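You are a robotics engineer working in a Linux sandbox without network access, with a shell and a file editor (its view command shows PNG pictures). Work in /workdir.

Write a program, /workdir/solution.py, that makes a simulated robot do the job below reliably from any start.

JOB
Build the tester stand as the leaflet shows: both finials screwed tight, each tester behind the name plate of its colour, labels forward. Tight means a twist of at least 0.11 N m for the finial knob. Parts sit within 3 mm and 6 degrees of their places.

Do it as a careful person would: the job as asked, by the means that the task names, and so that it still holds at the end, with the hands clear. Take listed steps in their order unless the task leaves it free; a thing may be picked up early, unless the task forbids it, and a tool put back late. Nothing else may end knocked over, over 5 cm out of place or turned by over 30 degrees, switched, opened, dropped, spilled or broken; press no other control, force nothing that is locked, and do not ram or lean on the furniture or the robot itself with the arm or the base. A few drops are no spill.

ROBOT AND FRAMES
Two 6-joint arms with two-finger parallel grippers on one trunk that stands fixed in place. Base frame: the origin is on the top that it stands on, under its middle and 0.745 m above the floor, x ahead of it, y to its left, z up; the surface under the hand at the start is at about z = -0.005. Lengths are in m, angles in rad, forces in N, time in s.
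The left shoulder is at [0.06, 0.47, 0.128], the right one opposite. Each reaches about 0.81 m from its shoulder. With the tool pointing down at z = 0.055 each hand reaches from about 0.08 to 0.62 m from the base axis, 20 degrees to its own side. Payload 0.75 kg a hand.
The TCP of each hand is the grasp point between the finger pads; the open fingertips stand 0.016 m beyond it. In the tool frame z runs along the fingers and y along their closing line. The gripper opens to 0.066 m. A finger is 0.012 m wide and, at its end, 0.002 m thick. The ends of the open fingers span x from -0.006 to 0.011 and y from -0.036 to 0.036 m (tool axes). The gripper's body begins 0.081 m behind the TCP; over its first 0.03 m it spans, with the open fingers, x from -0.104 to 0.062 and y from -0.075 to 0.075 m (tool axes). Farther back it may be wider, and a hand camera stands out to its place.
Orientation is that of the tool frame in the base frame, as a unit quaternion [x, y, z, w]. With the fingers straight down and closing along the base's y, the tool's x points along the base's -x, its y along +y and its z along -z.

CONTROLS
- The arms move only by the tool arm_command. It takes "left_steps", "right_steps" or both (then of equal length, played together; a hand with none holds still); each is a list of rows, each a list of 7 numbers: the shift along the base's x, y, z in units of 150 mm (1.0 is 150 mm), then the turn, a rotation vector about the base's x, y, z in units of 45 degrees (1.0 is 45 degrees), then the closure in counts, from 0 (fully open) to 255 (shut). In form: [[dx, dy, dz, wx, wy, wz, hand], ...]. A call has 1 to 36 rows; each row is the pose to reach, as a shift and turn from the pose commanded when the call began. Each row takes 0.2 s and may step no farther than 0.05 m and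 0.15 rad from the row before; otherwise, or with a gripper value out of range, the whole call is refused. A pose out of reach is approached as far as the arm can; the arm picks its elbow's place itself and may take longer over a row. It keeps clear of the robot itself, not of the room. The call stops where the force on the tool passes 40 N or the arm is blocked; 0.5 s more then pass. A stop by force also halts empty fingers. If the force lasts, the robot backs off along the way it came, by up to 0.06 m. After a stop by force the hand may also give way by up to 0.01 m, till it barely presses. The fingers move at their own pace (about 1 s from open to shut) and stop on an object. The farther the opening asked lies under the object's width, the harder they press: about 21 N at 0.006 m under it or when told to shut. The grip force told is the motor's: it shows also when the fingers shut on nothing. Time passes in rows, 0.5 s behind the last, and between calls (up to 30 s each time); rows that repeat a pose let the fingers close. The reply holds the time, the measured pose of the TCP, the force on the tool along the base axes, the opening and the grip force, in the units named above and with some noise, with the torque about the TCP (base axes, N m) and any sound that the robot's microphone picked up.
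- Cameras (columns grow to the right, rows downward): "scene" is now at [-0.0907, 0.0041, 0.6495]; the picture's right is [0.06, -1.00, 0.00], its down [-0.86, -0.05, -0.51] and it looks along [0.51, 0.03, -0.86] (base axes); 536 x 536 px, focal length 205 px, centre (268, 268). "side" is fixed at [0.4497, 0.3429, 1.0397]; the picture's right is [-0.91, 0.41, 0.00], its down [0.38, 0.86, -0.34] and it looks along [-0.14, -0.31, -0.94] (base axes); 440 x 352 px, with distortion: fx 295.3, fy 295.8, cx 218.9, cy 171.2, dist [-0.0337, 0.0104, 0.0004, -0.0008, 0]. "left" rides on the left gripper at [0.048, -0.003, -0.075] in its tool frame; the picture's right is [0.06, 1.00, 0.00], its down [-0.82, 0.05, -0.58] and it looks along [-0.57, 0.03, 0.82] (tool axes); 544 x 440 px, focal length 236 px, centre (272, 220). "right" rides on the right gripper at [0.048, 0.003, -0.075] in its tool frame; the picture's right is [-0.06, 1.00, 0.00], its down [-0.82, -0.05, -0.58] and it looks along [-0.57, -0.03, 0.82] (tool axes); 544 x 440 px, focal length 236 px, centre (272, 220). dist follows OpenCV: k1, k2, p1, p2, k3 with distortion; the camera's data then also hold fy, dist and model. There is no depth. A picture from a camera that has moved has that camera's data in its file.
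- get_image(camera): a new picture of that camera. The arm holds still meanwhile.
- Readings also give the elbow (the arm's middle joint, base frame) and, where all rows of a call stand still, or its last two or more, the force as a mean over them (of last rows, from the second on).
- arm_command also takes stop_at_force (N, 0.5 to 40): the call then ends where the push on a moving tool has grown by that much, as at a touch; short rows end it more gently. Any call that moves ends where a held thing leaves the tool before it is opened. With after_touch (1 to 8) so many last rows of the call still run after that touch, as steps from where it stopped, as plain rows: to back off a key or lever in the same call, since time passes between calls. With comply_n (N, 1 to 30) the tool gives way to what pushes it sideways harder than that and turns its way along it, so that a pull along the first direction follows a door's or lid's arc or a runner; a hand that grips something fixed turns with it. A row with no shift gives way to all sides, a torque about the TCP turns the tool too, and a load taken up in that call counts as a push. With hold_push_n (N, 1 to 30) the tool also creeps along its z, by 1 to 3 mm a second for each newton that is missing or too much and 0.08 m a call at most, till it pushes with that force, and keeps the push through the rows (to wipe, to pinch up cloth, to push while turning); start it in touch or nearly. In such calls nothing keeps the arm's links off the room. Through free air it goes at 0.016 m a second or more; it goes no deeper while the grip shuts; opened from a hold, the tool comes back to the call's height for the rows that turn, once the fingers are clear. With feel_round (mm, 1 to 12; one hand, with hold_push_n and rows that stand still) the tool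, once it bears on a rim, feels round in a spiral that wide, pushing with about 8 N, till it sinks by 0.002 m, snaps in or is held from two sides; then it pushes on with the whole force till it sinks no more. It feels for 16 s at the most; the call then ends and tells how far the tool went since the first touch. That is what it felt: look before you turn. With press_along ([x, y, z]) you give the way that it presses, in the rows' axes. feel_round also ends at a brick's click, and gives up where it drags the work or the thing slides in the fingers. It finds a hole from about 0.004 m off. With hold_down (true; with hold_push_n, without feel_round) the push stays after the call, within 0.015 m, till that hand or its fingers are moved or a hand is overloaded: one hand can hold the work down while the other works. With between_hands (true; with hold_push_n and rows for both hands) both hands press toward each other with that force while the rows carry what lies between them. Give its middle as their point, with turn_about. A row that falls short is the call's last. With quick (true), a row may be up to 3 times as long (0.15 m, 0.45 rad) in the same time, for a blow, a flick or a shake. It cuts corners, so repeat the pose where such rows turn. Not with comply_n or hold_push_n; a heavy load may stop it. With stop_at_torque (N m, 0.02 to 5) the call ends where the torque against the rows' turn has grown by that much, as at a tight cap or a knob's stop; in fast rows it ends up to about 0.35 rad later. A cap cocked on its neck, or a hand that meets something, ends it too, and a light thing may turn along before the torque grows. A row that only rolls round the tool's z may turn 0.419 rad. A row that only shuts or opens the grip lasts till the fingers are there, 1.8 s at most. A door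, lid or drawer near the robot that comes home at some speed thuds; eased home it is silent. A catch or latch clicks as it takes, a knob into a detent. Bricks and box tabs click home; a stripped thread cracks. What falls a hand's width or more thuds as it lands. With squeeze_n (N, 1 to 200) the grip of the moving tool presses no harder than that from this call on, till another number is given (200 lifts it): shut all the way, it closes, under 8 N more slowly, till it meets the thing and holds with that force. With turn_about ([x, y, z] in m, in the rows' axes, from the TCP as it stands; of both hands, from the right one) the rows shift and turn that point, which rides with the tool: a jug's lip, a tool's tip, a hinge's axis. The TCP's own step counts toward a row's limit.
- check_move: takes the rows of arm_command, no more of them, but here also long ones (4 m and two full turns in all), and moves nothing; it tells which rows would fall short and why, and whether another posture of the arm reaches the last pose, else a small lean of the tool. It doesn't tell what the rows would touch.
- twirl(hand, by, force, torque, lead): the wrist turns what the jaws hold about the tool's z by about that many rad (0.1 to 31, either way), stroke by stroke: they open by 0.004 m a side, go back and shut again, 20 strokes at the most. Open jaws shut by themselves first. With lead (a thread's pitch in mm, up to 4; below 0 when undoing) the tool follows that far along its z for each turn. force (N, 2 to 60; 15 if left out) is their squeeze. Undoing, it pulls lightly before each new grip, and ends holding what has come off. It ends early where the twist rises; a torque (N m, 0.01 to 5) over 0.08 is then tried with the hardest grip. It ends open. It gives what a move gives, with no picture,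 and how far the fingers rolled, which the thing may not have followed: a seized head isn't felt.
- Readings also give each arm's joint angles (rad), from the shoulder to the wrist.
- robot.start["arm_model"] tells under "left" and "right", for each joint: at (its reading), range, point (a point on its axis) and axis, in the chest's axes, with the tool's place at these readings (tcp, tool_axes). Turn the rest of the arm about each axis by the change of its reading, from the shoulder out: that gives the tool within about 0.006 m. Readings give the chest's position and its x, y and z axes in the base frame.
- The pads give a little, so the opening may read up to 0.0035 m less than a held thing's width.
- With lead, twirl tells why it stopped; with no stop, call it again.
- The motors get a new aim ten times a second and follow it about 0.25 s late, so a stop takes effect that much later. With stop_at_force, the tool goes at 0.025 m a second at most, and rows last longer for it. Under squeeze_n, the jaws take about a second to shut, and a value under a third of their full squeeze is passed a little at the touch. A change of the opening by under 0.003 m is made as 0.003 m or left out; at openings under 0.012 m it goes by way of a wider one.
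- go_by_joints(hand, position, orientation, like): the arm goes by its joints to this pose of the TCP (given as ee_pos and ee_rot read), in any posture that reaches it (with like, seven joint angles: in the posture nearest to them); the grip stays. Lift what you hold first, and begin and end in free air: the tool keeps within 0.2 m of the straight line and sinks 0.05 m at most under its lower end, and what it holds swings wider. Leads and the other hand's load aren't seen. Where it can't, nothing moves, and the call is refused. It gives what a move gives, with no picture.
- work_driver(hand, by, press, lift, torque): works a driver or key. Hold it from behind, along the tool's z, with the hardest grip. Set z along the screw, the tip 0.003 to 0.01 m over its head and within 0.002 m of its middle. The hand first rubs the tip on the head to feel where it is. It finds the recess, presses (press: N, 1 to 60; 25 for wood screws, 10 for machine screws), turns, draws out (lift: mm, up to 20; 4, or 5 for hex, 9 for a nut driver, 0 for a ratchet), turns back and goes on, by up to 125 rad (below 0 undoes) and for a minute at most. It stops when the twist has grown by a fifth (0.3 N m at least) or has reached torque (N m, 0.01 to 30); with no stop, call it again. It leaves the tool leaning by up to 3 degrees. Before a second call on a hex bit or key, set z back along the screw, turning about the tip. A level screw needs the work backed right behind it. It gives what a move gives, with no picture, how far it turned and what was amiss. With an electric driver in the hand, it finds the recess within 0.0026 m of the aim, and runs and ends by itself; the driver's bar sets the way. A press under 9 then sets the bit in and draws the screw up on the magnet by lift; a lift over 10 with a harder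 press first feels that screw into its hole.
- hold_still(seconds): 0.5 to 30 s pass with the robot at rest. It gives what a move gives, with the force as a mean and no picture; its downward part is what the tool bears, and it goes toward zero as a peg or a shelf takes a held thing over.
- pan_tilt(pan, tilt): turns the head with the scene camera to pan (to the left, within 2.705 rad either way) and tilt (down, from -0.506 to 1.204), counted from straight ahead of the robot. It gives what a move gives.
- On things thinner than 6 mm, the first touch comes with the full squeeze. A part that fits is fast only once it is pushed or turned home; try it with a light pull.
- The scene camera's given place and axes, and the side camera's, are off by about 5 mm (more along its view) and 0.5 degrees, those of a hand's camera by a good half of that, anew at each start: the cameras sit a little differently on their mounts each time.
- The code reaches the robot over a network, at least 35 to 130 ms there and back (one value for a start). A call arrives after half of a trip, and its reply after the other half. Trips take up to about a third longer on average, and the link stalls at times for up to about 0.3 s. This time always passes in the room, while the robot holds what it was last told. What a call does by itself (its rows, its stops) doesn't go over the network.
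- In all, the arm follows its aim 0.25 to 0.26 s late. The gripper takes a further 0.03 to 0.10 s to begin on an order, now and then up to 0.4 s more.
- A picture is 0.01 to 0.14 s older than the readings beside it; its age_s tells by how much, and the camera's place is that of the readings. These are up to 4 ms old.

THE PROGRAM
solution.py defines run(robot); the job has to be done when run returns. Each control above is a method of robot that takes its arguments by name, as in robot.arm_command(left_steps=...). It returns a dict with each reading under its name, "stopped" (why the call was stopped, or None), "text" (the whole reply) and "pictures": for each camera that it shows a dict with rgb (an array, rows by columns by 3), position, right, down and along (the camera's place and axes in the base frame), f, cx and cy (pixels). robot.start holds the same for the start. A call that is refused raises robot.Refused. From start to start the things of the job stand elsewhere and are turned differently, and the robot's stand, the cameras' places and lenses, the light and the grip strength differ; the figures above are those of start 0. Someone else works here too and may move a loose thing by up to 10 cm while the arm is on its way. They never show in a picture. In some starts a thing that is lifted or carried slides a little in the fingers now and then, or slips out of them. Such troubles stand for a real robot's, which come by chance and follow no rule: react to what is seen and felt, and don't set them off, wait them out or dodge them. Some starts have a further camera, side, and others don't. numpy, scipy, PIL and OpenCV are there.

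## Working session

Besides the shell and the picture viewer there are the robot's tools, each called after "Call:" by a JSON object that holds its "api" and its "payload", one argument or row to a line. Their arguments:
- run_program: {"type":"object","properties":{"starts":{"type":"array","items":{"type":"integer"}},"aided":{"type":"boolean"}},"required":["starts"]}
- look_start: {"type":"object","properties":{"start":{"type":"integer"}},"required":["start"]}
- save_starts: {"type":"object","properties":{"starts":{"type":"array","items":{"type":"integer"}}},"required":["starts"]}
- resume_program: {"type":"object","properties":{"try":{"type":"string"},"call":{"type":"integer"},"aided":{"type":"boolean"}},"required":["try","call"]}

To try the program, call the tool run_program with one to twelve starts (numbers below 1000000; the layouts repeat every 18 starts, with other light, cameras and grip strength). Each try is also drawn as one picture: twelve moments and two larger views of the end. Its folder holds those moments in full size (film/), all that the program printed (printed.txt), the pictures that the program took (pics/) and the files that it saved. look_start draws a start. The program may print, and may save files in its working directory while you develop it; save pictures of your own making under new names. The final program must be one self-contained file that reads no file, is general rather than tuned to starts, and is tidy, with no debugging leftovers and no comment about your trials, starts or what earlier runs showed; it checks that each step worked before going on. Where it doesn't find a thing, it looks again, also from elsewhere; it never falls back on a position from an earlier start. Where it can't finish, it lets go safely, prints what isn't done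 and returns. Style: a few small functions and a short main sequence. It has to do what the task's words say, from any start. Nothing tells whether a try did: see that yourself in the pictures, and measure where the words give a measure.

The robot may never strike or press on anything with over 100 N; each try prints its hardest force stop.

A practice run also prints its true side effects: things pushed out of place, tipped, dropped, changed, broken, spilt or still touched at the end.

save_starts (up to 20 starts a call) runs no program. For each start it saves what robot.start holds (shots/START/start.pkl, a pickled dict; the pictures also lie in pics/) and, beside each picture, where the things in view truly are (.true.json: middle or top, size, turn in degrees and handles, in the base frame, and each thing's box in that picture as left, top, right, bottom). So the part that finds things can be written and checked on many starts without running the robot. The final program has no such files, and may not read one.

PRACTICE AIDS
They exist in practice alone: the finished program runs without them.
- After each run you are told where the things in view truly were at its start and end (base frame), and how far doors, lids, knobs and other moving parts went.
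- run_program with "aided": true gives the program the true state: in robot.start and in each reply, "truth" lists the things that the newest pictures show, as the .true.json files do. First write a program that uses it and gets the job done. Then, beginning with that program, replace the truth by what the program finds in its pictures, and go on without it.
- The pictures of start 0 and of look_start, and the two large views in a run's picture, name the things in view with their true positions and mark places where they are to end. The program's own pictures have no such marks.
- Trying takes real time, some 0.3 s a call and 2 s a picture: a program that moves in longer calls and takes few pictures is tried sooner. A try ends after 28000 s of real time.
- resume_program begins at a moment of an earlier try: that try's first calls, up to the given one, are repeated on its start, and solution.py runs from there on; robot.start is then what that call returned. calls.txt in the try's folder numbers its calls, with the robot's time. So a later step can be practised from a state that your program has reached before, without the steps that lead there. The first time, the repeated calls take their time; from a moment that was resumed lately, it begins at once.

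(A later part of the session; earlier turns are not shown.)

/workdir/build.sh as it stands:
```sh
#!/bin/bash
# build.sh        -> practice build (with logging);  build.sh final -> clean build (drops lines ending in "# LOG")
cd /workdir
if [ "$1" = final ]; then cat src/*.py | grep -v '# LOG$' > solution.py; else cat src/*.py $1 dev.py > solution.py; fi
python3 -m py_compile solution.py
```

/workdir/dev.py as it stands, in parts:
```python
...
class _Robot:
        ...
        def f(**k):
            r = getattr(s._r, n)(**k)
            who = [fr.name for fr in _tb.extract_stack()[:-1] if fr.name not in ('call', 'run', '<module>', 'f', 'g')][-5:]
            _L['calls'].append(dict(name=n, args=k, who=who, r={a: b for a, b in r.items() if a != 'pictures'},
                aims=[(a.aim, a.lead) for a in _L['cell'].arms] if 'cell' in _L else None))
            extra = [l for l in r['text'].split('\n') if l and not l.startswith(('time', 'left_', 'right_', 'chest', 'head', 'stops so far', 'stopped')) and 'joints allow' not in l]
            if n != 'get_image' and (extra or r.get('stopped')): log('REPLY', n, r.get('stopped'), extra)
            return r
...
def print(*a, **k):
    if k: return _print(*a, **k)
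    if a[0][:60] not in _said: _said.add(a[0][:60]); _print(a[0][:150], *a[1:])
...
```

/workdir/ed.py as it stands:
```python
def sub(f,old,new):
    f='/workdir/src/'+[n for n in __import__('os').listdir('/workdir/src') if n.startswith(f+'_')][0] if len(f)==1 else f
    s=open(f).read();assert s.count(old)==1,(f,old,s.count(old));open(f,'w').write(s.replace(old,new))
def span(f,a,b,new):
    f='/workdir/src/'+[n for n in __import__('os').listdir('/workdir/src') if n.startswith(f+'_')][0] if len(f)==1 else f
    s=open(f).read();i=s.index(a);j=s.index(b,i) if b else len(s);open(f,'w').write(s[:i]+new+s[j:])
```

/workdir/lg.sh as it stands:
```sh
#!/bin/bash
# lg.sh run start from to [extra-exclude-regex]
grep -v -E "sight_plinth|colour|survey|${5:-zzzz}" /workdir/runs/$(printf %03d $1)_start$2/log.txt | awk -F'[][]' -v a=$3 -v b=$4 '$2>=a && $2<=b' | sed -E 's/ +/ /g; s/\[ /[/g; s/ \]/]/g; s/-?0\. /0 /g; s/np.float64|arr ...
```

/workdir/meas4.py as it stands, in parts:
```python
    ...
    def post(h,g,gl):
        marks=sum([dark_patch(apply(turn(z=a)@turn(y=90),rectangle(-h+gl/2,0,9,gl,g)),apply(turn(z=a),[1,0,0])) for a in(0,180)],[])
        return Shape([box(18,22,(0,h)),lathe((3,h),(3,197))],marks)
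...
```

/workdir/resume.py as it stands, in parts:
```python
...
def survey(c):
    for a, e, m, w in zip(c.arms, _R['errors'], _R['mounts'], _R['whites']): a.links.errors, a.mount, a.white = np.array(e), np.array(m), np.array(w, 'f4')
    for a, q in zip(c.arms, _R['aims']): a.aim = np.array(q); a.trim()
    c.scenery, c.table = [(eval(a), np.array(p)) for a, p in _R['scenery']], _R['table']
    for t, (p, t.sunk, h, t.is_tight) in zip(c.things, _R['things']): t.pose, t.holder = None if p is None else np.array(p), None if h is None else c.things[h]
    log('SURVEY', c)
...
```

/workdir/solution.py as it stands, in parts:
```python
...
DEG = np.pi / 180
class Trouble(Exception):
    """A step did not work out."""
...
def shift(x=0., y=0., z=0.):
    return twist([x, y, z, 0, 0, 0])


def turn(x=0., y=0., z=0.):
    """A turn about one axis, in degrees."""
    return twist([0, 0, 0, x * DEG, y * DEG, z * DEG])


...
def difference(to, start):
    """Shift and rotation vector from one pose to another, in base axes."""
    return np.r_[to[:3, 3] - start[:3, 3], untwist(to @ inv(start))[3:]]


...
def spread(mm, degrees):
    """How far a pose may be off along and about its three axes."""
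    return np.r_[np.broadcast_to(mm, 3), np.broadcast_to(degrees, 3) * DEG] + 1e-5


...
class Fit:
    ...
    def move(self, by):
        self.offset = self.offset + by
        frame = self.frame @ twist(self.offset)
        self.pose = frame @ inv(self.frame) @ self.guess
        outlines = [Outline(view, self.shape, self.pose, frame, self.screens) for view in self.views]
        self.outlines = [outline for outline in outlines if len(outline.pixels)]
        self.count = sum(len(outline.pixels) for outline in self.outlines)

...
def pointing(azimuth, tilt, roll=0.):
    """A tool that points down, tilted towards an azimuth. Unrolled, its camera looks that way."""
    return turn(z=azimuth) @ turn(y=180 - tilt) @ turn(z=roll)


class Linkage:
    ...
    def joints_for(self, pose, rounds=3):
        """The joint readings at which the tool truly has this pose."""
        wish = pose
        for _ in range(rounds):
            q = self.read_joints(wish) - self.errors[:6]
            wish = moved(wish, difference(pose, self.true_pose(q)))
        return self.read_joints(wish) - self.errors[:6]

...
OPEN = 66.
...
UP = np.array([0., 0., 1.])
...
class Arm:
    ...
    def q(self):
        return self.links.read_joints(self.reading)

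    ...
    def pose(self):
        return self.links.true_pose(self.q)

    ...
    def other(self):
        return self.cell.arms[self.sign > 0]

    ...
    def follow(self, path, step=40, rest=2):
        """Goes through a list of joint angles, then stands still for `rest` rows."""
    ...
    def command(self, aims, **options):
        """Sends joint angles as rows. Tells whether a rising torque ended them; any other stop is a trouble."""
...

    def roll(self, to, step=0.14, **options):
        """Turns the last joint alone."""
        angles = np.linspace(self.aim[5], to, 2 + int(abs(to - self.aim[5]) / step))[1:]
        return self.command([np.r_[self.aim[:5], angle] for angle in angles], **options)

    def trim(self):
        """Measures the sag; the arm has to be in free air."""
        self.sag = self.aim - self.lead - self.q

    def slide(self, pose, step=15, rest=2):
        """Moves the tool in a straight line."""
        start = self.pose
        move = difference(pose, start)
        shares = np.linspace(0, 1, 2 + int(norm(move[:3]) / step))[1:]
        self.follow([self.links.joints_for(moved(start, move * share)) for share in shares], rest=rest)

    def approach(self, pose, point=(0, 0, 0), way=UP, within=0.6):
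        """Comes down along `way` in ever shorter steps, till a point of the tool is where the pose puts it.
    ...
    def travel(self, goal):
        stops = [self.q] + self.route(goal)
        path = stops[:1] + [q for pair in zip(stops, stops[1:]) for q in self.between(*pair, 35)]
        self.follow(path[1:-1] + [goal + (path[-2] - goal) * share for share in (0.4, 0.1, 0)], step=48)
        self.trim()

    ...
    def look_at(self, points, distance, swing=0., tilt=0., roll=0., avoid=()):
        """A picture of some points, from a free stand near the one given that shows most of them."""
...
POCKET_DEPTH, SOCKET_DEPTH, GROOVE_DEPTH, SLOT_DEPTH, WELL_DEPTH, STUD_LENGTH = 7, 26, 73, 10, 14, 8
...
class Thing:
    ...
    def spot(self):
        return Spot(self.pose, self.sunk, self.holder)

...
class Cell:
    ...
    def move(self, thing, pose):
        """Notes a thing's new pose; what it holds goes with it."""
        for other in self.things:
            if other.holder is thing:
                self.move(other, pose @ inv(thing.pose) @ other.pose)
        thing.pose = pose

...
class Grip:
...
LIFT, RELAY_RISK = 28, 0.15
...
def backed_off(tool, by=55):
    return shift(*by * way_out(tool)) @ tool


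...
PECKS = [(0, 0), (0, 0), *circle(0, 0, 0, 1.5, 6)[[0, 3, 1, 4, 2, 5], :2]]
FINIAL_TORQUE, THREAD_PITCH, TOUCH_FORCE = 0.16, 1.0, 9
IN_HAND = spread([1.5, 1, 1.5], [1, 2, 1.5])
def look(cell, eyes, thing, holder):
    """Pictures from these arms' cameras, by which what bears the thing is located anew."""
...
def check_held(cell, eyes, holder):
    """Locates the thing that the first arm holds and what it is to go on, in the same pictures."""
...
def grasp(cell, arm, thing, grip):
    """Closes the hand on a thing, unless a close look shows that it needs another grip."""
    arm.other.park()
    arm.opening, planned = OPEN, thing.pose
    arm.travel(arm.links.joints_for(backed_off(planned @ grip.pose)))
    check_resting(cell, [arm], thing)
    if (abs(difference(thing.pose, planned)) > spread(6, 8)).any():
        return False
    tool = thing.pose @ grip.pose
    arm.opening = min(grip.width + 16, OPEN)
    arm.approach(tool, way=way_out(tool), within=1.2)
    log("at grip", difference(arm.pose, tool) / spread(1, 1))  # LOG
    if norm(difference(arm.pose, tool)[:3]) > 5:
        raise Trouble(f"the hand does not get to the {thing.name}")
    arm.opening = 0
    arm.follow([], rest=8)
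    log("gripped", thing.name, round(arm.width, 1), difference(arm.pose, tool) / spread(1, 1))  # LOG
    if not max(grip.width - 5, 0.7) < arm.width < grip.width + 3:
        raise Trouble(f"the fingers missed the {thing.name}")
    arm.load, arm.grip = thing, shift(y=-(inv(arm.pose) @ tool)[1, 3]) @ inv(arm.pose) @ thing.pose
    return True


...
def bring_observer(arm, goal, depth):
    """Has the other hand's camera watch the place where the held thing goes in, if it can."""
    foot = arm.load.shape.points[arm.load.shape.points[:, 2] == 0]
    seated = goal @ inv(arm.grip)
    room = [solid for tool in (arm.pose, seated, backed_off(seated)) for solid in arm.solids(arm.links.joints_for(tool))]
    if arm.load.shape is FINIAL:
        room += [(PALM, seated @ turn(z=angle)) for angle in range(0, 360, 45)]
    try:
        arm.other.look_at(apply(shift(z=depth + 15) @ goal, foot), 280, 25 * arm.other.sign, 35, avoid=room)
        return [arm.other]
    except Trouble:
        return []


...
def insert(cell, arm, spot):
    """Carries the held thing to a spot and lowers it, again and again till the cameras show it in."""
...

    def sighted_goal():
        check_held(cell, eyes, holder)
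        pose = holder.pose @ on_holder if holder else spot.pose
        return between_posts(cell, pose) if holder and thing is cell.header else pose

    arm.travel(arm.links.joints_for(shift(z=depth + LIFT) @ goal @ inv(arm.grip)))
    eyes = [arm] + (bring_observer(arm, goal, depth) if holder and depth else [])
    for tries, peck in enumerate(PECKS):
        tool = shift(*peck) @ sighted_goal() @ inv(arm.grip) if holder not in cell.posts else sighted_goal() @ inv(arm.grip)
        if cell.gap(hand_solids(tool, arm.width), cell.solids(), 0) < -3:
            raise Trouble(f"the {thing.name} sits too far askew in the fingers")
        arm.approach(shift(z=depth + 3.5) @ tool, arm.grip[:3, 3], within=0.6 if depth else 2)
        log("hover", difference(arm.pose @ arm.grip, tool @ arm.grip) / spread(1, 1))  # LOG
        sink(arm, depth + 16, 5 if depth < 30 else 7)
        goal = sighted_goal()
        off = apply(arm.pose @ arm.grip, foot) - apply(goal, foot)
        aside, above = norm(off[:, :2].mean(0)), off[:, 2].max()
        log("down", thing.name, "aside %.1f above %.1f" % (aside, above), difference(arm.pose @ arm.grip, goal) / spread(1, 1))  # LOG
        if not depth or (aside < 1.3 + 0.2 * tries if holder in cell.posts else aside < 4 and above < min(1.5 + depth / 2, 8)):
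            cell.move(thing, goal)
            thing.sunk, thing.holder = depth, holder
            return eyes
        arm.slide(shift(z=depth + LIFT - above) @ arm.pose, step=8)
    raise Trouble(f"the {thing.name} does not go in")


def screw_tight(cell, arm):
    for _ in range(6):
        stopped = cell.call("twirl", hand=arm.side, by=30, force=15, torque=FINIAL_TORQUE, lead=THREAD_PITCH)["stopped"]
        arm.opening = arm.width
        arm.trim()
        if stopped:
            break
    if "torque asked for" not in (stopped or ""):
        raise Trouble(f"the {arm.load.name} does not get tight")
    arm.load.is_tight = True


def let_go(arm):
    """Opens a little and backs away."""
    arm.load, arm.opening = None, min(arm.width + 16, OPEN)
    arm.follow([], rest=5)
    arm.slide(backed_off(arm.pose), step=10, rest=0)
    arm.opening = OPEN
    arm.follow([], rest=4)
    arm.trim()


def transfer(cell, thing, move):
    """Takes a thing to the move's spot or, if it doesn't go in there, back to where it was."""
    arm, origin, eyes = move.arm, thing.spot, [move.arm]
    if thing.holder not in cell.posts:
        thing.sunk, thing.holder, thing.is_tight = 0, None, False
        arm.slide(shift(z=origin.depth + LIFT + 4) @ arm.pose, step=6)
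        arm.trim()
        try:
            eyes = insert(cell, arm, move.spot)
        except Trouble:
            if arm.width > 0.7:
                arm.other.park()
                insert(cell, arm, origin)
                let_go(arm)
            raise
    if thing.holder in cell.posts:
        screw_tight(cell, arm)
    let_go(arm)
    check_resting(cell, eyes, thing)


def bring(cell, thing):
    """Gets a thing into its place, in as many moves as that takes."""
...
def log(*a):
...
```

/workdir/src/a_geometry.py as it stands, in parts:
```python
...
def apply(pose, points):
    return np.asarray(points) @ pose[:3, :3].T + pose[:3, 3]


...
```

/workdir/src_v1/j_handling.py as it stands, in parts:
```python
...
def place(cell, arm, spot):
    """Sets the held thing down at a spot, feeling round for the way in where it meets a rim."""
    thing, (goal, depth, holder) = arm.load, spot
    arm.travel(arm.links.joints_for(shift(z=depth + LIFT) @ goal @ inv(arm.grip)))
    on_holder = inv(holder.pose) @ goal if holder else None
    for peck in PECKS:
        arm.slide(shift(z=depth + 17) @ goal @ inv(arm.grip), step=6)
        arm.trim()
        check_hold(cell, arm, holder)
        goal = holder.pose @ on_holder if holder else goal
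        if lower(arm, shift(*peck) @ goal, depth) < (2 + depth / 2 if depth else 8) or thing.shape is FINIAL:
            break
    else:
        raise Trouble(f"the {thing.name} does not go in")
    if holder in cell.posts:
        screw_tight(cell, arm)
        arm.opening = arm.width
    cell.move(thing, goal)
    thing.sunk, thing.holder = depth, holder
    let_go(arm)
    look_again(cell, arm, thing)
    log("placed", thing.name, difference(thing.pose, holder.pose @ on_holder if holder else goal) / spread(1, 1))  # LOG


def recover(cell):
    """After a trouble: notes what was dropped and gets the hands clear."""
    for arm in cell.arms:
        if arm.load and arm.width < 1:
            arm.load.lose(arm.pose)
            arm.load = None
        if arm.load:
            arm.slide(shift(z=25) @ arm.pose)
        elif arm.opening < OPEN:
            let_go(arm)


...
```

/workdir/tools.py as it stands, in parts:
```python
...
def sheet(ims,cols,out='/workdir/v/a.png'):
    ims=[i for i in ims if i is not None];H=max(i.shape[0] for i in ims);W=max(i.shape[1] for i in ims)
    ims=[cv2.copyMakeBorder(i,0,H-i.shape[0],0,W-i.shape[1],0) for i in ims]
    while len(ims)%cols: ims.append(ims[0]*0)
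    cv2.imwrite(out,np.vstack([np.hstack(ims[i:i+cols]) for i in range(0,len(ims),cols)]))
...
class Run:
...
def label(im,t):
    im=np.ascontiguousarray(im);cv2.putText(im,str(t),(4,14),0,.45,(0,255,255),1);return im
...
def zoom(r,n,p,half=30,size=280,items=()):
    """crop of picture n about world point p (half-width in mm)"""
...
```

```bash
cd /workdir; ./lg.sh 20 5 0 200 "fit" | cut -c1-130 | sed 's/ X / /'
```

```text
[0] SURVEY missing [] finials [(([292., -165., 18.]), (-1.0)), (([129., -229., -2.]), (1.0))]
[0] plan finial of the right post 10 2 0.1
[0] move right ((0, 0, 13), 0, 24, 0) 0.04 0.1 [243.82 -123.52 193.04] 1.0
[8] at grip [-0.17 0.12 0.27 -0.53 -0.22 -0.37]
[9] gripped finial of the right post 23.5 [-0.29 -0.6 -0.83 -0.48 -0.11 0.15]
[20] [0.73 0.11 21.42] q6 -2.902 lag 0.000 [-0.07 0.28 33.7] [-1.6 -2.1] [-0.1, 1.5, 1.5] 0.07 23.5 33.0
[21] pressed q6 -2.899 lag -0.003 [-0.63 1.07 28.22] [-1.4 -1.8] [1.7, 4.0, 10.1] 0.09 23.5 33.0
[24] first q6 -1.445 lag -0.005 [-1.01 1.7 27.99] [-0.8 -1.1] [2.0, 4.8, 8.9] 0.05 23.5 32.9
[25] first q6 0.003 lag -0.003 [-0.63 -1.08 27.65] [-0.6 -1.9] [-2.6, -3.7, 3.5] 0.07 23.5 33.5
[26] first q6 1.452 lag -0.002 [-0.99 -0.35 27.] [-1. -2.4] [-1.0, -4.0, 0.4] 0.09 23.5 32.8
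[27] first q6 2.898 lag 0.002 [-1.77 0.24 26.4] [-1.6 -2.] [0.8, 0.1, 3.5] 0.11 23.5 33.2
[28] pull q6 2.904 lag -0.005 [-1.38 -0.49 37.89] [-1.9 -2.5] [-4.5, -6.6, -5.9] 0.02 23.5 32.7
[30] test [0.15, 0.15]
[30] test [0.28, 0.32]
[30] test [0.06, 0.13]
[31] back q6 2.902 lag -0.012 [-1.29 -0.88 26.22] [-1.7 -2.3] [4.0, 7.6, 1.1] -0.07 23.5 33.1
[34] wound q6 -2.884 lag -0.016 [-3.59 -2.63 28.61] [-1.7 -1.7] [-0.2, 1.4, -0.4] -0.08 35.6 0.1
[37] centred q6 -2.896 lag -0.011 [-3.18 -0.34 27.73] [-1.4 -1.5] [-3.5, -4.9, -3.5] -0.06 35.6 0.0
[38] shut 20 q6 -2.898 lag -0.009 [-2.69 0.31 27.] [-1.6 -1.9] [-3.9, -5.6, -0.6] -0.05 23.8 18.3
[39] roll q6 0.009 lag -0.009 [-1.35 2.3 27.06] [-0.4 -1.9] [-2.5, -3.8, -0.2] 0.11 23.8 18.1
[40] roll q6 2.902 lag -0.002 [-2.95 2.48 27.02] [-1.4 -2.] [0.8, 2.9, 1.4] 0.09 23.8 18.2
[43] wound q6 -2.889 lag -0.011 [-2.38 1.48 25.51] [-1.5 -2.] [-2.8, -2.6, -2.8] -0.09 35.6 0.0
[44] centred q6 -2.898 lag -0.009 [-1.99 0.27 28.35] [-1.2 -1.4] [4.1, 7.0, 2.8] -0.07 35.6 0.1
[45] shut 20 q6 -2.900 lag -0.007 [-1.85 0.11 28.34] [-1.3 -1.2] [4.1, 7.8, 1.9] 0.0 23.8 17.5
[46] roll q6 0.006 lag -0.006 [-0.36 -1.34 27.87] [-0.5 -1.7] [1.5, 0.8, -0.5] 0.11 23.8 19.3
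[47] roll q6 2.895 lag 0.005 [-0.89 -3.66 28.47] [-1.4 -1.8] [-0.4, -1.1, 0.5] 0.17 23.5 19.2
[50] wound q6 -2.884 lag -0.016 [-1.29 -3.32 29.28] [-1.2 -1.6] [-2.9, -4.6, -2.7] -0.07 35.4 0.0
[53] centred q6 -2.897 lag -0.010 [-1.73 0.58 26.34] [-1.3 -1.5] [-3.5, -6.3, -3.9] -0.08 35.4 0.0
[54] shut 20 q6 -2.901 lag -0.005 [-1.23 1.36 25.8] [-1.6 -1.7] [-2.7, -3.1, -0.4] -0.09 23.8 18.2
[55] roll q6 0.009 lag -0.009 [-1.75 2.61 25.66] [-0.3 -1.7] [0.7, 0.9, 0.2] 0.08 23.8 18.7
[56] roll q6 2.899 lag 0.001 [-2.84 1.88 25.5] [-1.5 -1.8] [-0.4, -1.3, -0.2] 0.1 23.8 18.8
[59] wound q6 -2.884 lag -0.016 [-2.49 0.82 22.88] [-1.8 -2.] [-2.8, -4.0, -3.1] -0.06 35.6 0.0
[60] centred q6 -2.895 lag -0.012 [-1.87 -0.19 26.34] [-1.3 -1.4] [3.3, 7.6, 1.6] -0.06 35.6 0.1
[61] shut 20 q6 -2.897 lag -0.009 [-1.08 -0.2 26.14] [-1.4 -1.3] [2.9, 5.9, -0.5] -0.09 23.8 18.8
[62] roll q6 0.008 lag -0.008 [-0.78 -1.3 26.18] [-0.4 -1.6] [1.0, 0.9, 0.7] 0.1 23.8 19.8
[63] roll q6 2.896 lag 0.004 [-1.33 -3. 26.46] [-1.4 -1.8] [0.5, 0.8, 0.9] 0.11 23.5 18.7
[66] wound q6 -2.886 lag -0.014 [-0.97 -3.1 27.06] [-1.4 -1.6] [-3.0, -4.0, -3.9] -0.07 35.6 0.1
[69] centred q6 -2.898 lag -0.009 [-1.52 0.46 23.52] [-1.5 -1.8] [-3.6, -5.8, -3.4] -0.08 35.6 0.1
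[70] shut 20 q6 -2.898 lag -0.009 [-1.33 1.01 23.43] [-1.4 -1.8] [-2.8, -5.0, 0.2] -0.06 23.8 18.2
[71] roll q6 0.004 lag -0.004 [-1.07 2.88 23.46] [-0.3 -1.7] [0.8, 0.9, -0.1] 0.11 23.8 18.4
[72] roll q6 2.899 lag 0.001 [-1.92 0.92 23.01] [-1.6 -2.1] [-1.6, -2.5, -0.9] 0.06 23.8 19.2
[75] wound q6 -2.884 lag -0.016 [-1.95 1.26 21.11] [-1.5 -2.] [-1.8, -1.8, -2.2] -0.03 35.6 0.0
[76] centred q6 -2.895 lag -0.012 [-1.86 0.71 23.64] [-1.3 -1.6] [3.2, 6.8, 2.3] -0.08 35.6 0.1
[77] shut 20 q6 -2.897 lag -0.010 [-1.5 0.6 23.73] [-1.4 -1.3] [3.3, 7.0, 1.7] -0.07 23.8 18.9
[78] roll q6 -0.001 lag 0.001 [-0.56 -1.28 23.77] [-0.5 -1.7] [1.3, 2.2, -0.2] 0.2 23.8 19.6
[79] REPLY arm_command stopped in row 11 (right hand): the held thing left the tool; the commanded pose is now the measured one []
[79] TROUBLE the right arm did not get there (stopped in row 11 (right hand): the held thing left the tool; the commanded pose is 
[84] END cpu 3 wall 230 sim 1328 pics 14
```

```bash
cd /workdir && python3 - <<'E'
from tools import *
for run,n in((19,84),(20,79)):
    r=Run(run,5)
    print([l for l in r.calls[n-1]['r']['text'].split('\n') if not l.startswith(('left','chest','head'))])
    print([(c['r']['right_gripper_width'],c['r']['right_ft_torque'][2]) for c in r.calls[n:]])
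P=[f for f in r.fits if f['shape']=='POST'][0]['pose']
sheet([zoom(r,v['n'],apply(P,(0,0,203)),32,200) for v in r.views[1:]],7)
E
./lg.sh 20 5 15 30 | grep fit
```

```text
['time: 1317.6', 'right_ee_pos: [0.2327, -0.1238, 0.2223]', 'right_ee_rot: [0.317, 0.947, -0.02, -0.038]', 'right_contact_force: [-2.4, -1.0, -0.8]', 'right_ft_torque: [-0.02, 0.02, -0.01]', 'right_gripper_width: 0.0073', 'right_grasp_force: 1.3', 'right_joint angles: [1.072, 0.127, 0.0, 1.433, 0.07, 1.634, 1.719]', 'right_elbow: [0.1059, -0.3851, 0.418]', "right joints allow a turn about the tool's z of: [1.222, -4.712]", 'stops so far: 1, the hardest at 48 N', 'stopped in row 6 (right hand): the held thing left the tool; the commanded pose is now the measured one']
[(0.0, 0.06), (0.0, 0.01), (0.0, 0.11), (0.0159, 0.03), (0.0159, -0.01), (0.0656, -0.07), (0.0656, -0.08), (0.0656, -0.06)]
['time: 1311.8', 'right_ee_pos: [0.2299, -0.1257, 0.2212]', 'right_ee_rot: [0.145, 0.989, -0.016, -0.029]', 'right_contact_force: [-2.3, -2.2, -1.3]', 'right_ft_torque: [0.03, -0.06, -0.07]', 'right_gripper_width: 0.0', 'right_grasp_force: 1.1', 'right_joint angles: [1.089, 0.115, 0.0, 1.452, 0.045, 1.623, 1.382]', 'right_elbow: [0.1031, -0.3869, 0.419]', "right joints allow a turn about the tool's z of: [1.571, -4.363]", 'stops so far: 1, the hardest at 48 N', 'stopped in row 11 (right hand): the held thing left the tool; the commanded pose is now the measured one']
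[(0.0159, -0.01), (0.0159, -0.07), (0.0659, 0.04), (0.0659, -0.01), (0.0659, -0.08)]
[16] fit 1 track PLINTH q 0.82 n 213 [-0.04 -0.38 0.27 0 0 0.1]
[16] fit 2 align PLINTH q 0.41 n 8 [0.06 0.46 -0.24 0.04 0.01 0.02]
[16] fit 3 track POST q 0.50 n 198 [0.03 -0.39 0 -0.02 -0.01 0.]
[30] fit 6 track PLINTH q 0.85 n 149 [0.16 0 0.29 0 0 0.05]
[30] fit 7 align PLINTH q 0.43 n 9 [-0.18 0.48 -0.36 0.04 0.03 0.02]
[30] fit 8 build POST_HEAD q 0.15 n 91 [-1.73 -0.76 2.47 0 0 -0.]
[30] fit 9 build POST_HEAD q 0.15 n 52 [-1.8 -3. -0.37 0 0 -0.]
[30] fit 10 build POST_HEAD q 0.28 n 39 [-2.09 -2.25 1.83 0 0 -0.]
[30] fit 11 build POST_HEAD q 0.32 n 9 [-2.22 -4.05 1.59 0 0 -0.]
[30] fit 12 build POST_HEAD q 0.06 n 44 [-0.48 -1.63 2.62 0 0 -0.]
[30] fit 13 build POST_HEAD q 0.13 n 35 [-1.67 -0.82 -1.18 0 0 -0.]
```

View /workdir/v/a.png

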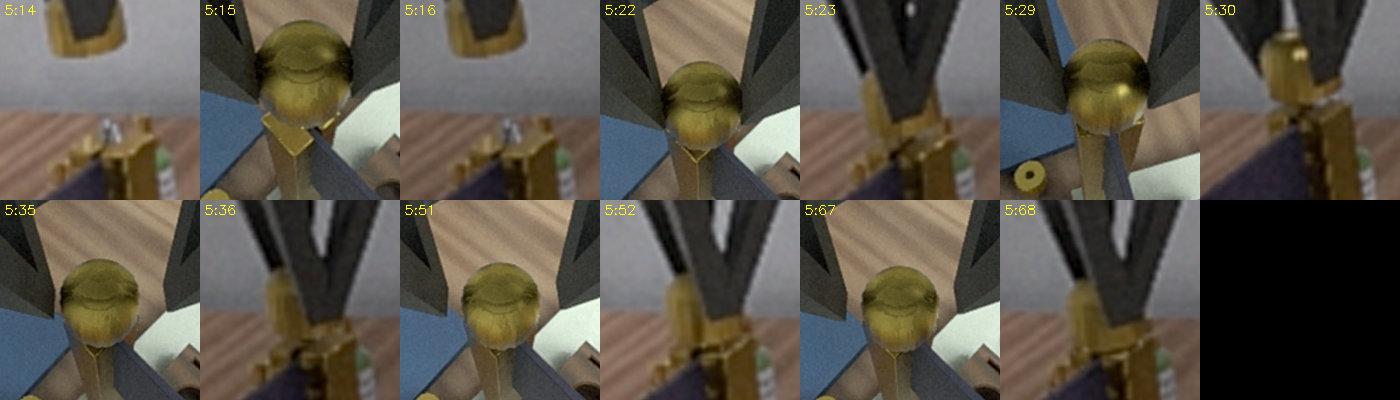

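```bash
cd /workdir && ls runs/020_start5/film runs/020_start5/pics | tr '\n' ' '; python3 - <<'E'
from tools import *
r=Run(20,5)
for n in (76,77,78,79,80): print(n,r.calls[n-1]['r']['right_ee_pos'])
fs=sorted(glob.glob('runs/020_start5/pics/*.png'))[-4:]
sheet([label(cv2.resize(cv2.imread(f)[::-1,::-1],None,fx=.7,fy=.7),f[-13:]) for f in fs],4)
E
```

```text
runs/020_start5/film: 00_1098s.png 01_1098s.png 02_1099s.png 03_1099s.png 04_1158s.png 05_1158s.png 06_1223s.png 07_1223s.png 08_1288s.png 09_1288s.png 10_1328s.png 11_1328s.png  runs/020_start5/pics: 561_right.json 561_right.png 563_scene.json 563_scene.png 565_right.json 565_right.png 577_left.json 577_left.png 578_right.json 578_right.png 579_left.json 579_left.png 585_right.json 585_right.png 586_left.json 586_left.png 593_right.json 593_right.png 594_left.json 594_left.png 599_right.json 599_right.png 600_left.json 600_left.png 616_right.json 616_right.png 617_left.json 617_left.png 632_right.json 632_right.png 633_left.json 633_left.png 76 [0.2395, -0.1257, 0.2204]
77 [0.2397, -0.126, 0.2205]
78 [0.2392, -0.1281, 0.2204]
79 [0.2299, -0.1257, 0.2212]
80 [0.2289, -0.1259, 0.2214]
```

View /workdir/v/a.png

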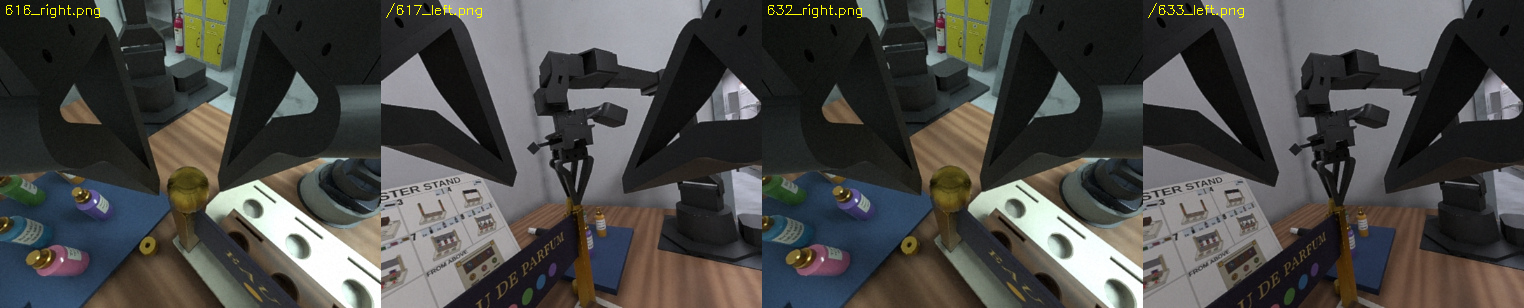

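```bash
cd /workdir && python3 - <<'E'
from ed import *
span('j',"def screw_tight","def let_go",'''def over_stud(arm, post, height):
    """The tool, wound back for a stroke, when the foot of its finial is so high over a post."""
    tool = shift(*apply(post.pose, (0, 0, 189 + height + FINIAL_FOOT))) @ pointing(0, 0)
    return tool @ turn(z=(-STROKE - arm.links.joints_for(tool)[5]) / DEG)


def start_thread(cell, arm, post):
    """Turns the held finial on a post's stud till the post follows a light pull to the side."""
    arm.travel(arm.links.joints_for(over_stud(arm, post, STUD_LENGTH + LIFT)))
    eyes = [arm] + bring_observer(arm, over_stud(arm, post, 0) @ arm.grip, STUD_LENGTH)
    for peck in PECKS:
        check_held(cell, eyes, post)
        tool = shift(*peck) @ over_stud(arm, post, STUD_LENGTH - FINIAL_FOOT) @ shift(*-arm.grip[:3, 3])
        arm.approach(shift(z=3.5) @ tool, arm.grip[:3, 3])
        log("hover", difference(arm.pose, tool) / spread(1, 1), arm.grip[:3, 3])  # LOG
        arm.slide(shift(z=-8) @ arm.pose, step=3)
        arm.roll(STROKE)
        turned = tool @ turn(z=2 * STROKE / DEG)
        for aside in (0, -8):
            arm.slide(shift(*6 * UP + aside * cell.plinth.pose[:3, 1]) @ turned, step=3)
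        look(cell, eyes, arm.load, post)
        log("pulled", apply(inv(post.pose) @ arm.pose, arm.grip[:3, 3]), difference(arm.pose, turned)[:3], cell.readings[arm.side + "_contact_force"])  # LOG
        if norm(apply(inv(post.pose) @ arm.pose, arm.grip[:3, 3])[:2]) < 3.5:
            arm.slide(turned, step=3)
            arm.load.pose, arm.load.sunk, arm.load.holder = arm.load.seat
            return eyes
        arm.roll(-STROKE)
        arm.slide(shift(z=16) @ tool, step=5)
    raise Trouble(f"the {arm.load.name} does not catch its thread")


def screw_tight(cell, arm):
    """Runs a finial down stroke by stroke; once it seats, short strokes measure how hard it holds."""
    def twist_after(angle):
        arm.roll(angle)
        return cell.readings[arm.side + "_ft_torque"][2]

    finial, friction, is_seated = arm.load, [], False
    for _ in range(16):
        arm.set_fingers(38)
        friction.append(-twist_after(-STROKE))
        arm.slide(over_stud(arm, finial.holder, 10))
        look(cell, [arm], finial, finial.holder)
        arm.approach(over_stud(arm, finial.holder, 0), within=1.2)
        arm.set_fingers(0)
        if not is_seated:
            is_seated = arm.roll(STROKE, stop_at_torque=SEATING_TORQUE)
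            log("stroke", round(arm.q[5], 2), cell.readings[arm.side + "_ft_torque"][2], apply(inv(finial.pose), arm.pose[:3, 3]), round(arm.width, 1))  # LOG
            continue
        twists = [twist_after(angle - STROKE) for angle in np.arange(0.1, 0.65, 0.06)]
        log("twists", np.round(twists, 2), np.round(friction, 2), apply(inv(finial.pose), arm.pose[:3, 3]), round(arm.width, 1))  # LOG
        if np.mean(twists[-5:]) - np.mean(friction) > FINIAL_TORQUE:
            finial.is_tight = True
            return
    raise Trouble(f"the {finial.name} does not get tight")


''')
sub('j',"FINIAL_TORQUE, THREAD_PITCH, TOUCH_FORCE = 0.16, 1.0, 9","TOUCH_FORCE, SEATING_TORQUE, FINIAL_TORQUE = 9, 0.06, 0.13\nSTROKE = 2.8  # rad to either side of the last joint's zero\nFINIAL_FOOT = 22  # how far a finial's foot stands beyond the tool point as it is screwed")
sub('j','''    arm.opening = 0
    arm.follow([], rest=8)
''','''    arm.set_fingers(0)
''')
span('j',"    arm.load, arm.opening = None, min","    arm.trim()\n\n\ndef transfer",'''    arm.load = None
    arm.set_fingers(min(arm.width + 16, OPEN))
    arm.slide(backed_off(arm.pose), step=10, rest=0)
    arm.set_fingers(OPEN)
''')
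sub('e',"    def roll(self, to, step=0.14, **options):",'''    def set_fingers(self, opening):
        self.opening = opening
        self.command([self.aim] * 6)

    def roll(self, to, **options):''')
sub('e',"/ step))[1:]\n        return self.command","/ 0.14))[1:]\n        return self.command")
sub('j',"tool = shift(*peck) @ sighted_goal() @ inv(arm.grip) if holder not in cell.posts else sighted_goal() @ inv(arm.grip)","tool = shift(*peck) @ sighted_goal() @ inv(arm.grip)")
sub('j',"(aside < 1.3 + 0.2 * tries if holder in cell.posts else aside < 4 and above < min(1.5 + depth / 2, 8))","aside < 4 and above < min(1.5 + depth / 2, 8)")
sub('j',"for tries, peck in enumerate(PECKS):","for peck in PECKS:")
sub('j',"            eyes = insert(cell, arm, move.spot)","            eyes = start_thread(cell, arm, thing.base) if move.spot.holder in cell.posts else insert(cell, arm, move.spot)")
sub('j','''        arm.other.look_at(apply(shift(z=depth + 15) @ goal, foot), 280,''','''        points = apply(shift(z=depth + 15) @ goal, foot)
        arm.other.look_at([*points, *np.minimum(points, [np.inf, np.inf, 80])], 280 + goal[2, 3] / 4,''')
E
cat > x_screw.py <<'E'
PECKS = [(4, 0), (0, 3), (-2.3, 0), (0, -1.6), (1, 0), (0, 0)]
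FINIAL_TORQUE = 0.5
def build(cell):
    survey(cell); bring(cell, cell.finials[1])
E
./build.sh && python3 resume.py 18 5 507 x_screw.py && python3 -m py_compile solution.py
```

```text
state at 507 finial of the right post
```

Call:
{"api": "resume_program", "payload": {
  "try": "018_start5",
  "call": 507,
  "aided": true
}}

```text
start 5: the program ran to its end; ended at 1576 s after 292 calls; force stops 0; side effects: none; picture: runs/021_start5/film.png
truly, at the start (base frame, m): display plinth middle [0.289, -0.004, 0.014], turned -88.0 degrees; riser middle [0.341, 0.277, 0.03], turned -83.0 degrees; display post middle [0.451, -0.208, 0.101], turned -84.0 degrees; display post middle [0.467, -0.357, 0.101], turned -84.0 degrees; header card middle [0.412, 0.286, 0.038], turned -83.0 degrees; name plate middle [0.275, 0.196, 0.016], turned -83.0 degrees; tester middle [0.322, -0.356, 0.056], turned -139.0 degrees; name plate middle [0.207, 0.22, 0.016], turned -83.0 degrees; tester middle [0.377, -0.216, 0.056], turned -59.0 degrees; name plate middle [0.258, 0.339, 0.016], turned -83.0 degrees; tester middle [0.392, -0.365, 0.056], turned -74.0 degrees; name plate middle [0.197, 0.299, 0.016], turned -83.0 degrees; tester middle [0.403, -0.289, 0.056], turned -135.0 degrees; name plate middle [0.267, 0.268, 0.016], turned -83.0 degrees; tester middle [0.315, -0.257, 0.056], turned -99.0 degrees; blotter cup middle [0.538, -0.298, 0.013], turned -86.0 degrees
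truly, at the end (base frame, m): display plinth middle [0.17, -0.013, 0.014], turned -91.0 degrees; riser middle [0.196, -0.013, 0.041], turned -91.0 degrees; display post middle [0.242, 0.099, 0.103], turned -91.0 degrees; display post middle [0.239, -0.125, 0.103], turned -92.0 degrees; header card middle [0.24, -0.013, 0.155], turned -91.0 degrees; name plate middle [0.274, 0.196, 0.016], turned -83.0 degrees; tester middle [0.322, -0.356, 0.056], turned -139.0 degrees; name plate middle [0.206, 0.219, 0.016], turned -83.0 degrees; tester middle [0.377, -0.216, 0.056], turned -59.0 degrees; name plate middle [0.256, 0.339, 0.016], turned -83.0 degrees; tester middle [0.392, -0.365, 0.056], turned -74.0 degrees; name plate middle [0.196, 0.299, 0.016], turned -83.0 degrees; tester middle [0.403, -0.289, 0.056], turned -135.0 degrees; name plate middle [0.265, 0.267, 0.016], turned -83.0 degrees; tester middle [0.315, -0.257, 0.056], turned -99.0 degrees; blotter cup middle [0.538, -0.298, 0.013], turned -86.0 degrees
Giving up: the finial of the right post does not get tight. Not done: finial of the left post, finial of the right post, purple plate, blue plate, gre
```

```bash
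cd /workdir; ./lg.sh 21 5 10 400 "PLINTH|sink" | cut -c1-170
```

```text
[16] fit 3 track POST q 0.56 n 205 [0.14 -0.45 0 -0.05 -0.02 0.]
[20] hover [-0.05 0.09 4.26 -0.02 -0.62 0.09] [-0.22 0.41 22.66]
[27] fit 8 track POST q 0.57 n 203 [0.02 -0.03 0 0.2 -0.03 -0.]
[27] pulled [-1.77 -4.23 202.14] [-8.55 1.14 5.61] [4.0, 6.5, 2.5]
[32] fit 11 track POST q 0.58 n 201 [-0.22 0.02 0 -0.19 0.14 0.]
[35] hover [-0.31 -0.17 4.73 0.04 -0.11 0.28] [-0.16 0.42 22.24]
[42] fit 16 track POST q 0.54 n 210 [0.19 0.21 0 -0.12 -1.23 0.]
[42] pulled [-0.56 0.15 196.94] [-4.31 -1.27 0.05] [6.3, 8.2, -1.3]
[48] fit 18 track POST q 0.36 n 61 [0.45 -0.43 0.01 0.51 0.43 0.01]
[54] stroke 2.8 0.09 [4.44 -0.71 21.25] 23.8
[59] fit 20 track POST q 0.39 n 60 [0.24 -0.37 0 0.38 0.56 0.]
[63] stroke 2.8 0.12 [0.29 1.85 22.55] 24.0
[68] fit 22 track POST q 0.37 n 60 [-0.01 -0.23 0 0.31 0.84 0.]
[73] stroke 2.8 0.08 [4.33 -1.2 22.42] 23.5
[78] fit 24 track POST q 0.41 n 59 [0.45 -0.49 0.01 0.54 0.34 0.01]
[83] stroke 2.8 0.1 [0.5 0.57 21.08] 23.8
[88] fit 26 track POST q 0.41 n 65 [0.44 -0.46 0.01 0.5 0.39 0.01]
[93] stroke 2.8 0.11 [-0.21 0.16 19.79] 24.0
[98] fit 28 track POST q 0.37 n 60 [-0.01 -0.16 0 0.98 0.51 0.01]
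[103] REPLY arm_command stopped in row 19 (right hand): the torque grew by the amount asked; the commanded pose is now the measured one []
[103] stroke 2.55 -0.22 [4.17 -1.16 22.02] 23.5
[108] fit 30 track POST q 0.39 n 52 [-0.02 -0.1 0 0.46 0.74 0.01]
[122] twists [0.24 0.38 0.54 0.4 0.34 0.27 0.21 0.18 0.19 0.32] [0.05 0.05 0.09 0.06 0.06 0.04 0.01] [2.44 -2.99 22.6] 23.5
[126] fit 32 track POST q 0.35 n 64 [-0.09 -0.15 0 0.18 0.72 0.]
[140] twists [0.24 0.41 0.52 0.41 0.33 0.3 0.25 0.15 0.09 0.26] [0.05 0.05 0.09 0.06 0.06 0.04 0.01 0.09] [1.17 -0.5 20.83] 23.5
[144] fit 34 track POST q 0.38 n 59 [0.08 -0.29 0 0.3 0.77 0.]
[158] twists [0.26 0.42 0.44 0.39 0.33 0.35 0.23 0.19 0.13 0.26] [0.05 0.05 0.09 0.06 0.06 0.04 0.01 0.09 0.07] [2.04 -1.11 23.17] 23.5
[162] fit 36 track POST q 0.35 n 64 [-0.11 -0.16 0 0.35 0.69 0.]
[175] twists [0.25 0.41 0.49 0.42 0.34 0.34 0.25 0.16 0.13 0.28] [0.05 0.05 0.09 0.06 0.06 0.04 0.01 0.09 0.07 0.06] [2.38 -1.41 23.16] 23.5
[179] fit 38 track POST q 0.37 n 59 [0.11 -0.29 0 0.42 0.56 0.]
[192] twists [0.26 0.33 0.48 0.44 0.34 0.33 0.26 0.21 0.12 0.27] [0.05 0.05 0.09 0.06 0.06 0.04 0.01 0.09 0.07 0.06 0.04] [2.51 -3.66 22.12] 23.5
[196] fit 40 track POST q 0.40 n 61 [0.19 -0.32 0 0.6 0.33 0.01]
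[209] twists [0.26 0.41 0.53 0.44 0.37 0.31 0.27 0.21 0.09 0.28] [0.05 0.05 0.09 0.06 0.06 0.04 0.01 0.09 0.07 0.06 0.04 0.05] [0.94 -0.11 21.6] 23.5
[213] fit 42 track POST q 0.30 n 62 [-0.15 -0.09 0 0.82 0.59 0.01]
[229] twists [0.3 0.37 0.5 0.42 0.35 0.29 0.25 0.18 0.15 0.27] [0.05 0.05 0.09 0.06 0.06 0.04 0.01 0.09 0.07 0.06 0.04 0.05 0.05] [0.86 -0.56 19.72] 23.5
[233] fit 44 track POST q 0.35 n 61 [-0.08 -0.16 0 0.39 0.72 0.]
[248] twists [0.23 0.46 0.49 0.36 0.33 0.3 0.22 0.17 0.11 0.27] [0.05 0.05 0.09 0.06 0.06 0.04 0.01 0.09 0.07 0.06 0.04 0.05 0.05 0.06] [1.18 -1.95 21.68] 23.5
[252] fit 46 track POST q 0.37 n 60 [0 -0.2 0 0.62 0.51 0.01]
[266] twists [0.23 0.4 0.5 0.42 0.35 0.28 0.26 0.16 0.1 0.24] [0.05 0.05 0.09 0.06 0.06 0.04 0.01 0.09 0.07 0.06 0.04 0.05 0.05 0.06 0.06] [1.92 -2.5 21.46] 23.5
[270] fit 48 track POST q 0.34 n 60 [-0.01 -0.17 0 0.54 0.57 0.01]
[284] twists [0.25 0.39 0.51 0.37 0.34 0.3 0.23 0.2 0.11 0.23] [0.05 0.05 0.09 0.06 0.06 0.04 0.01 0.09 0.07 0.06 0.04 0.05 0.05 0.06 0.06 0.08] [1. -1.06 19.32] 23.5
[284] TROUBLE the finial of the right post does not get tight ['run', 'build', 'bring', 'transfer', 'screw_tight']
[290] END cpu 5 wall 466 sim 1576 pics 26
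```

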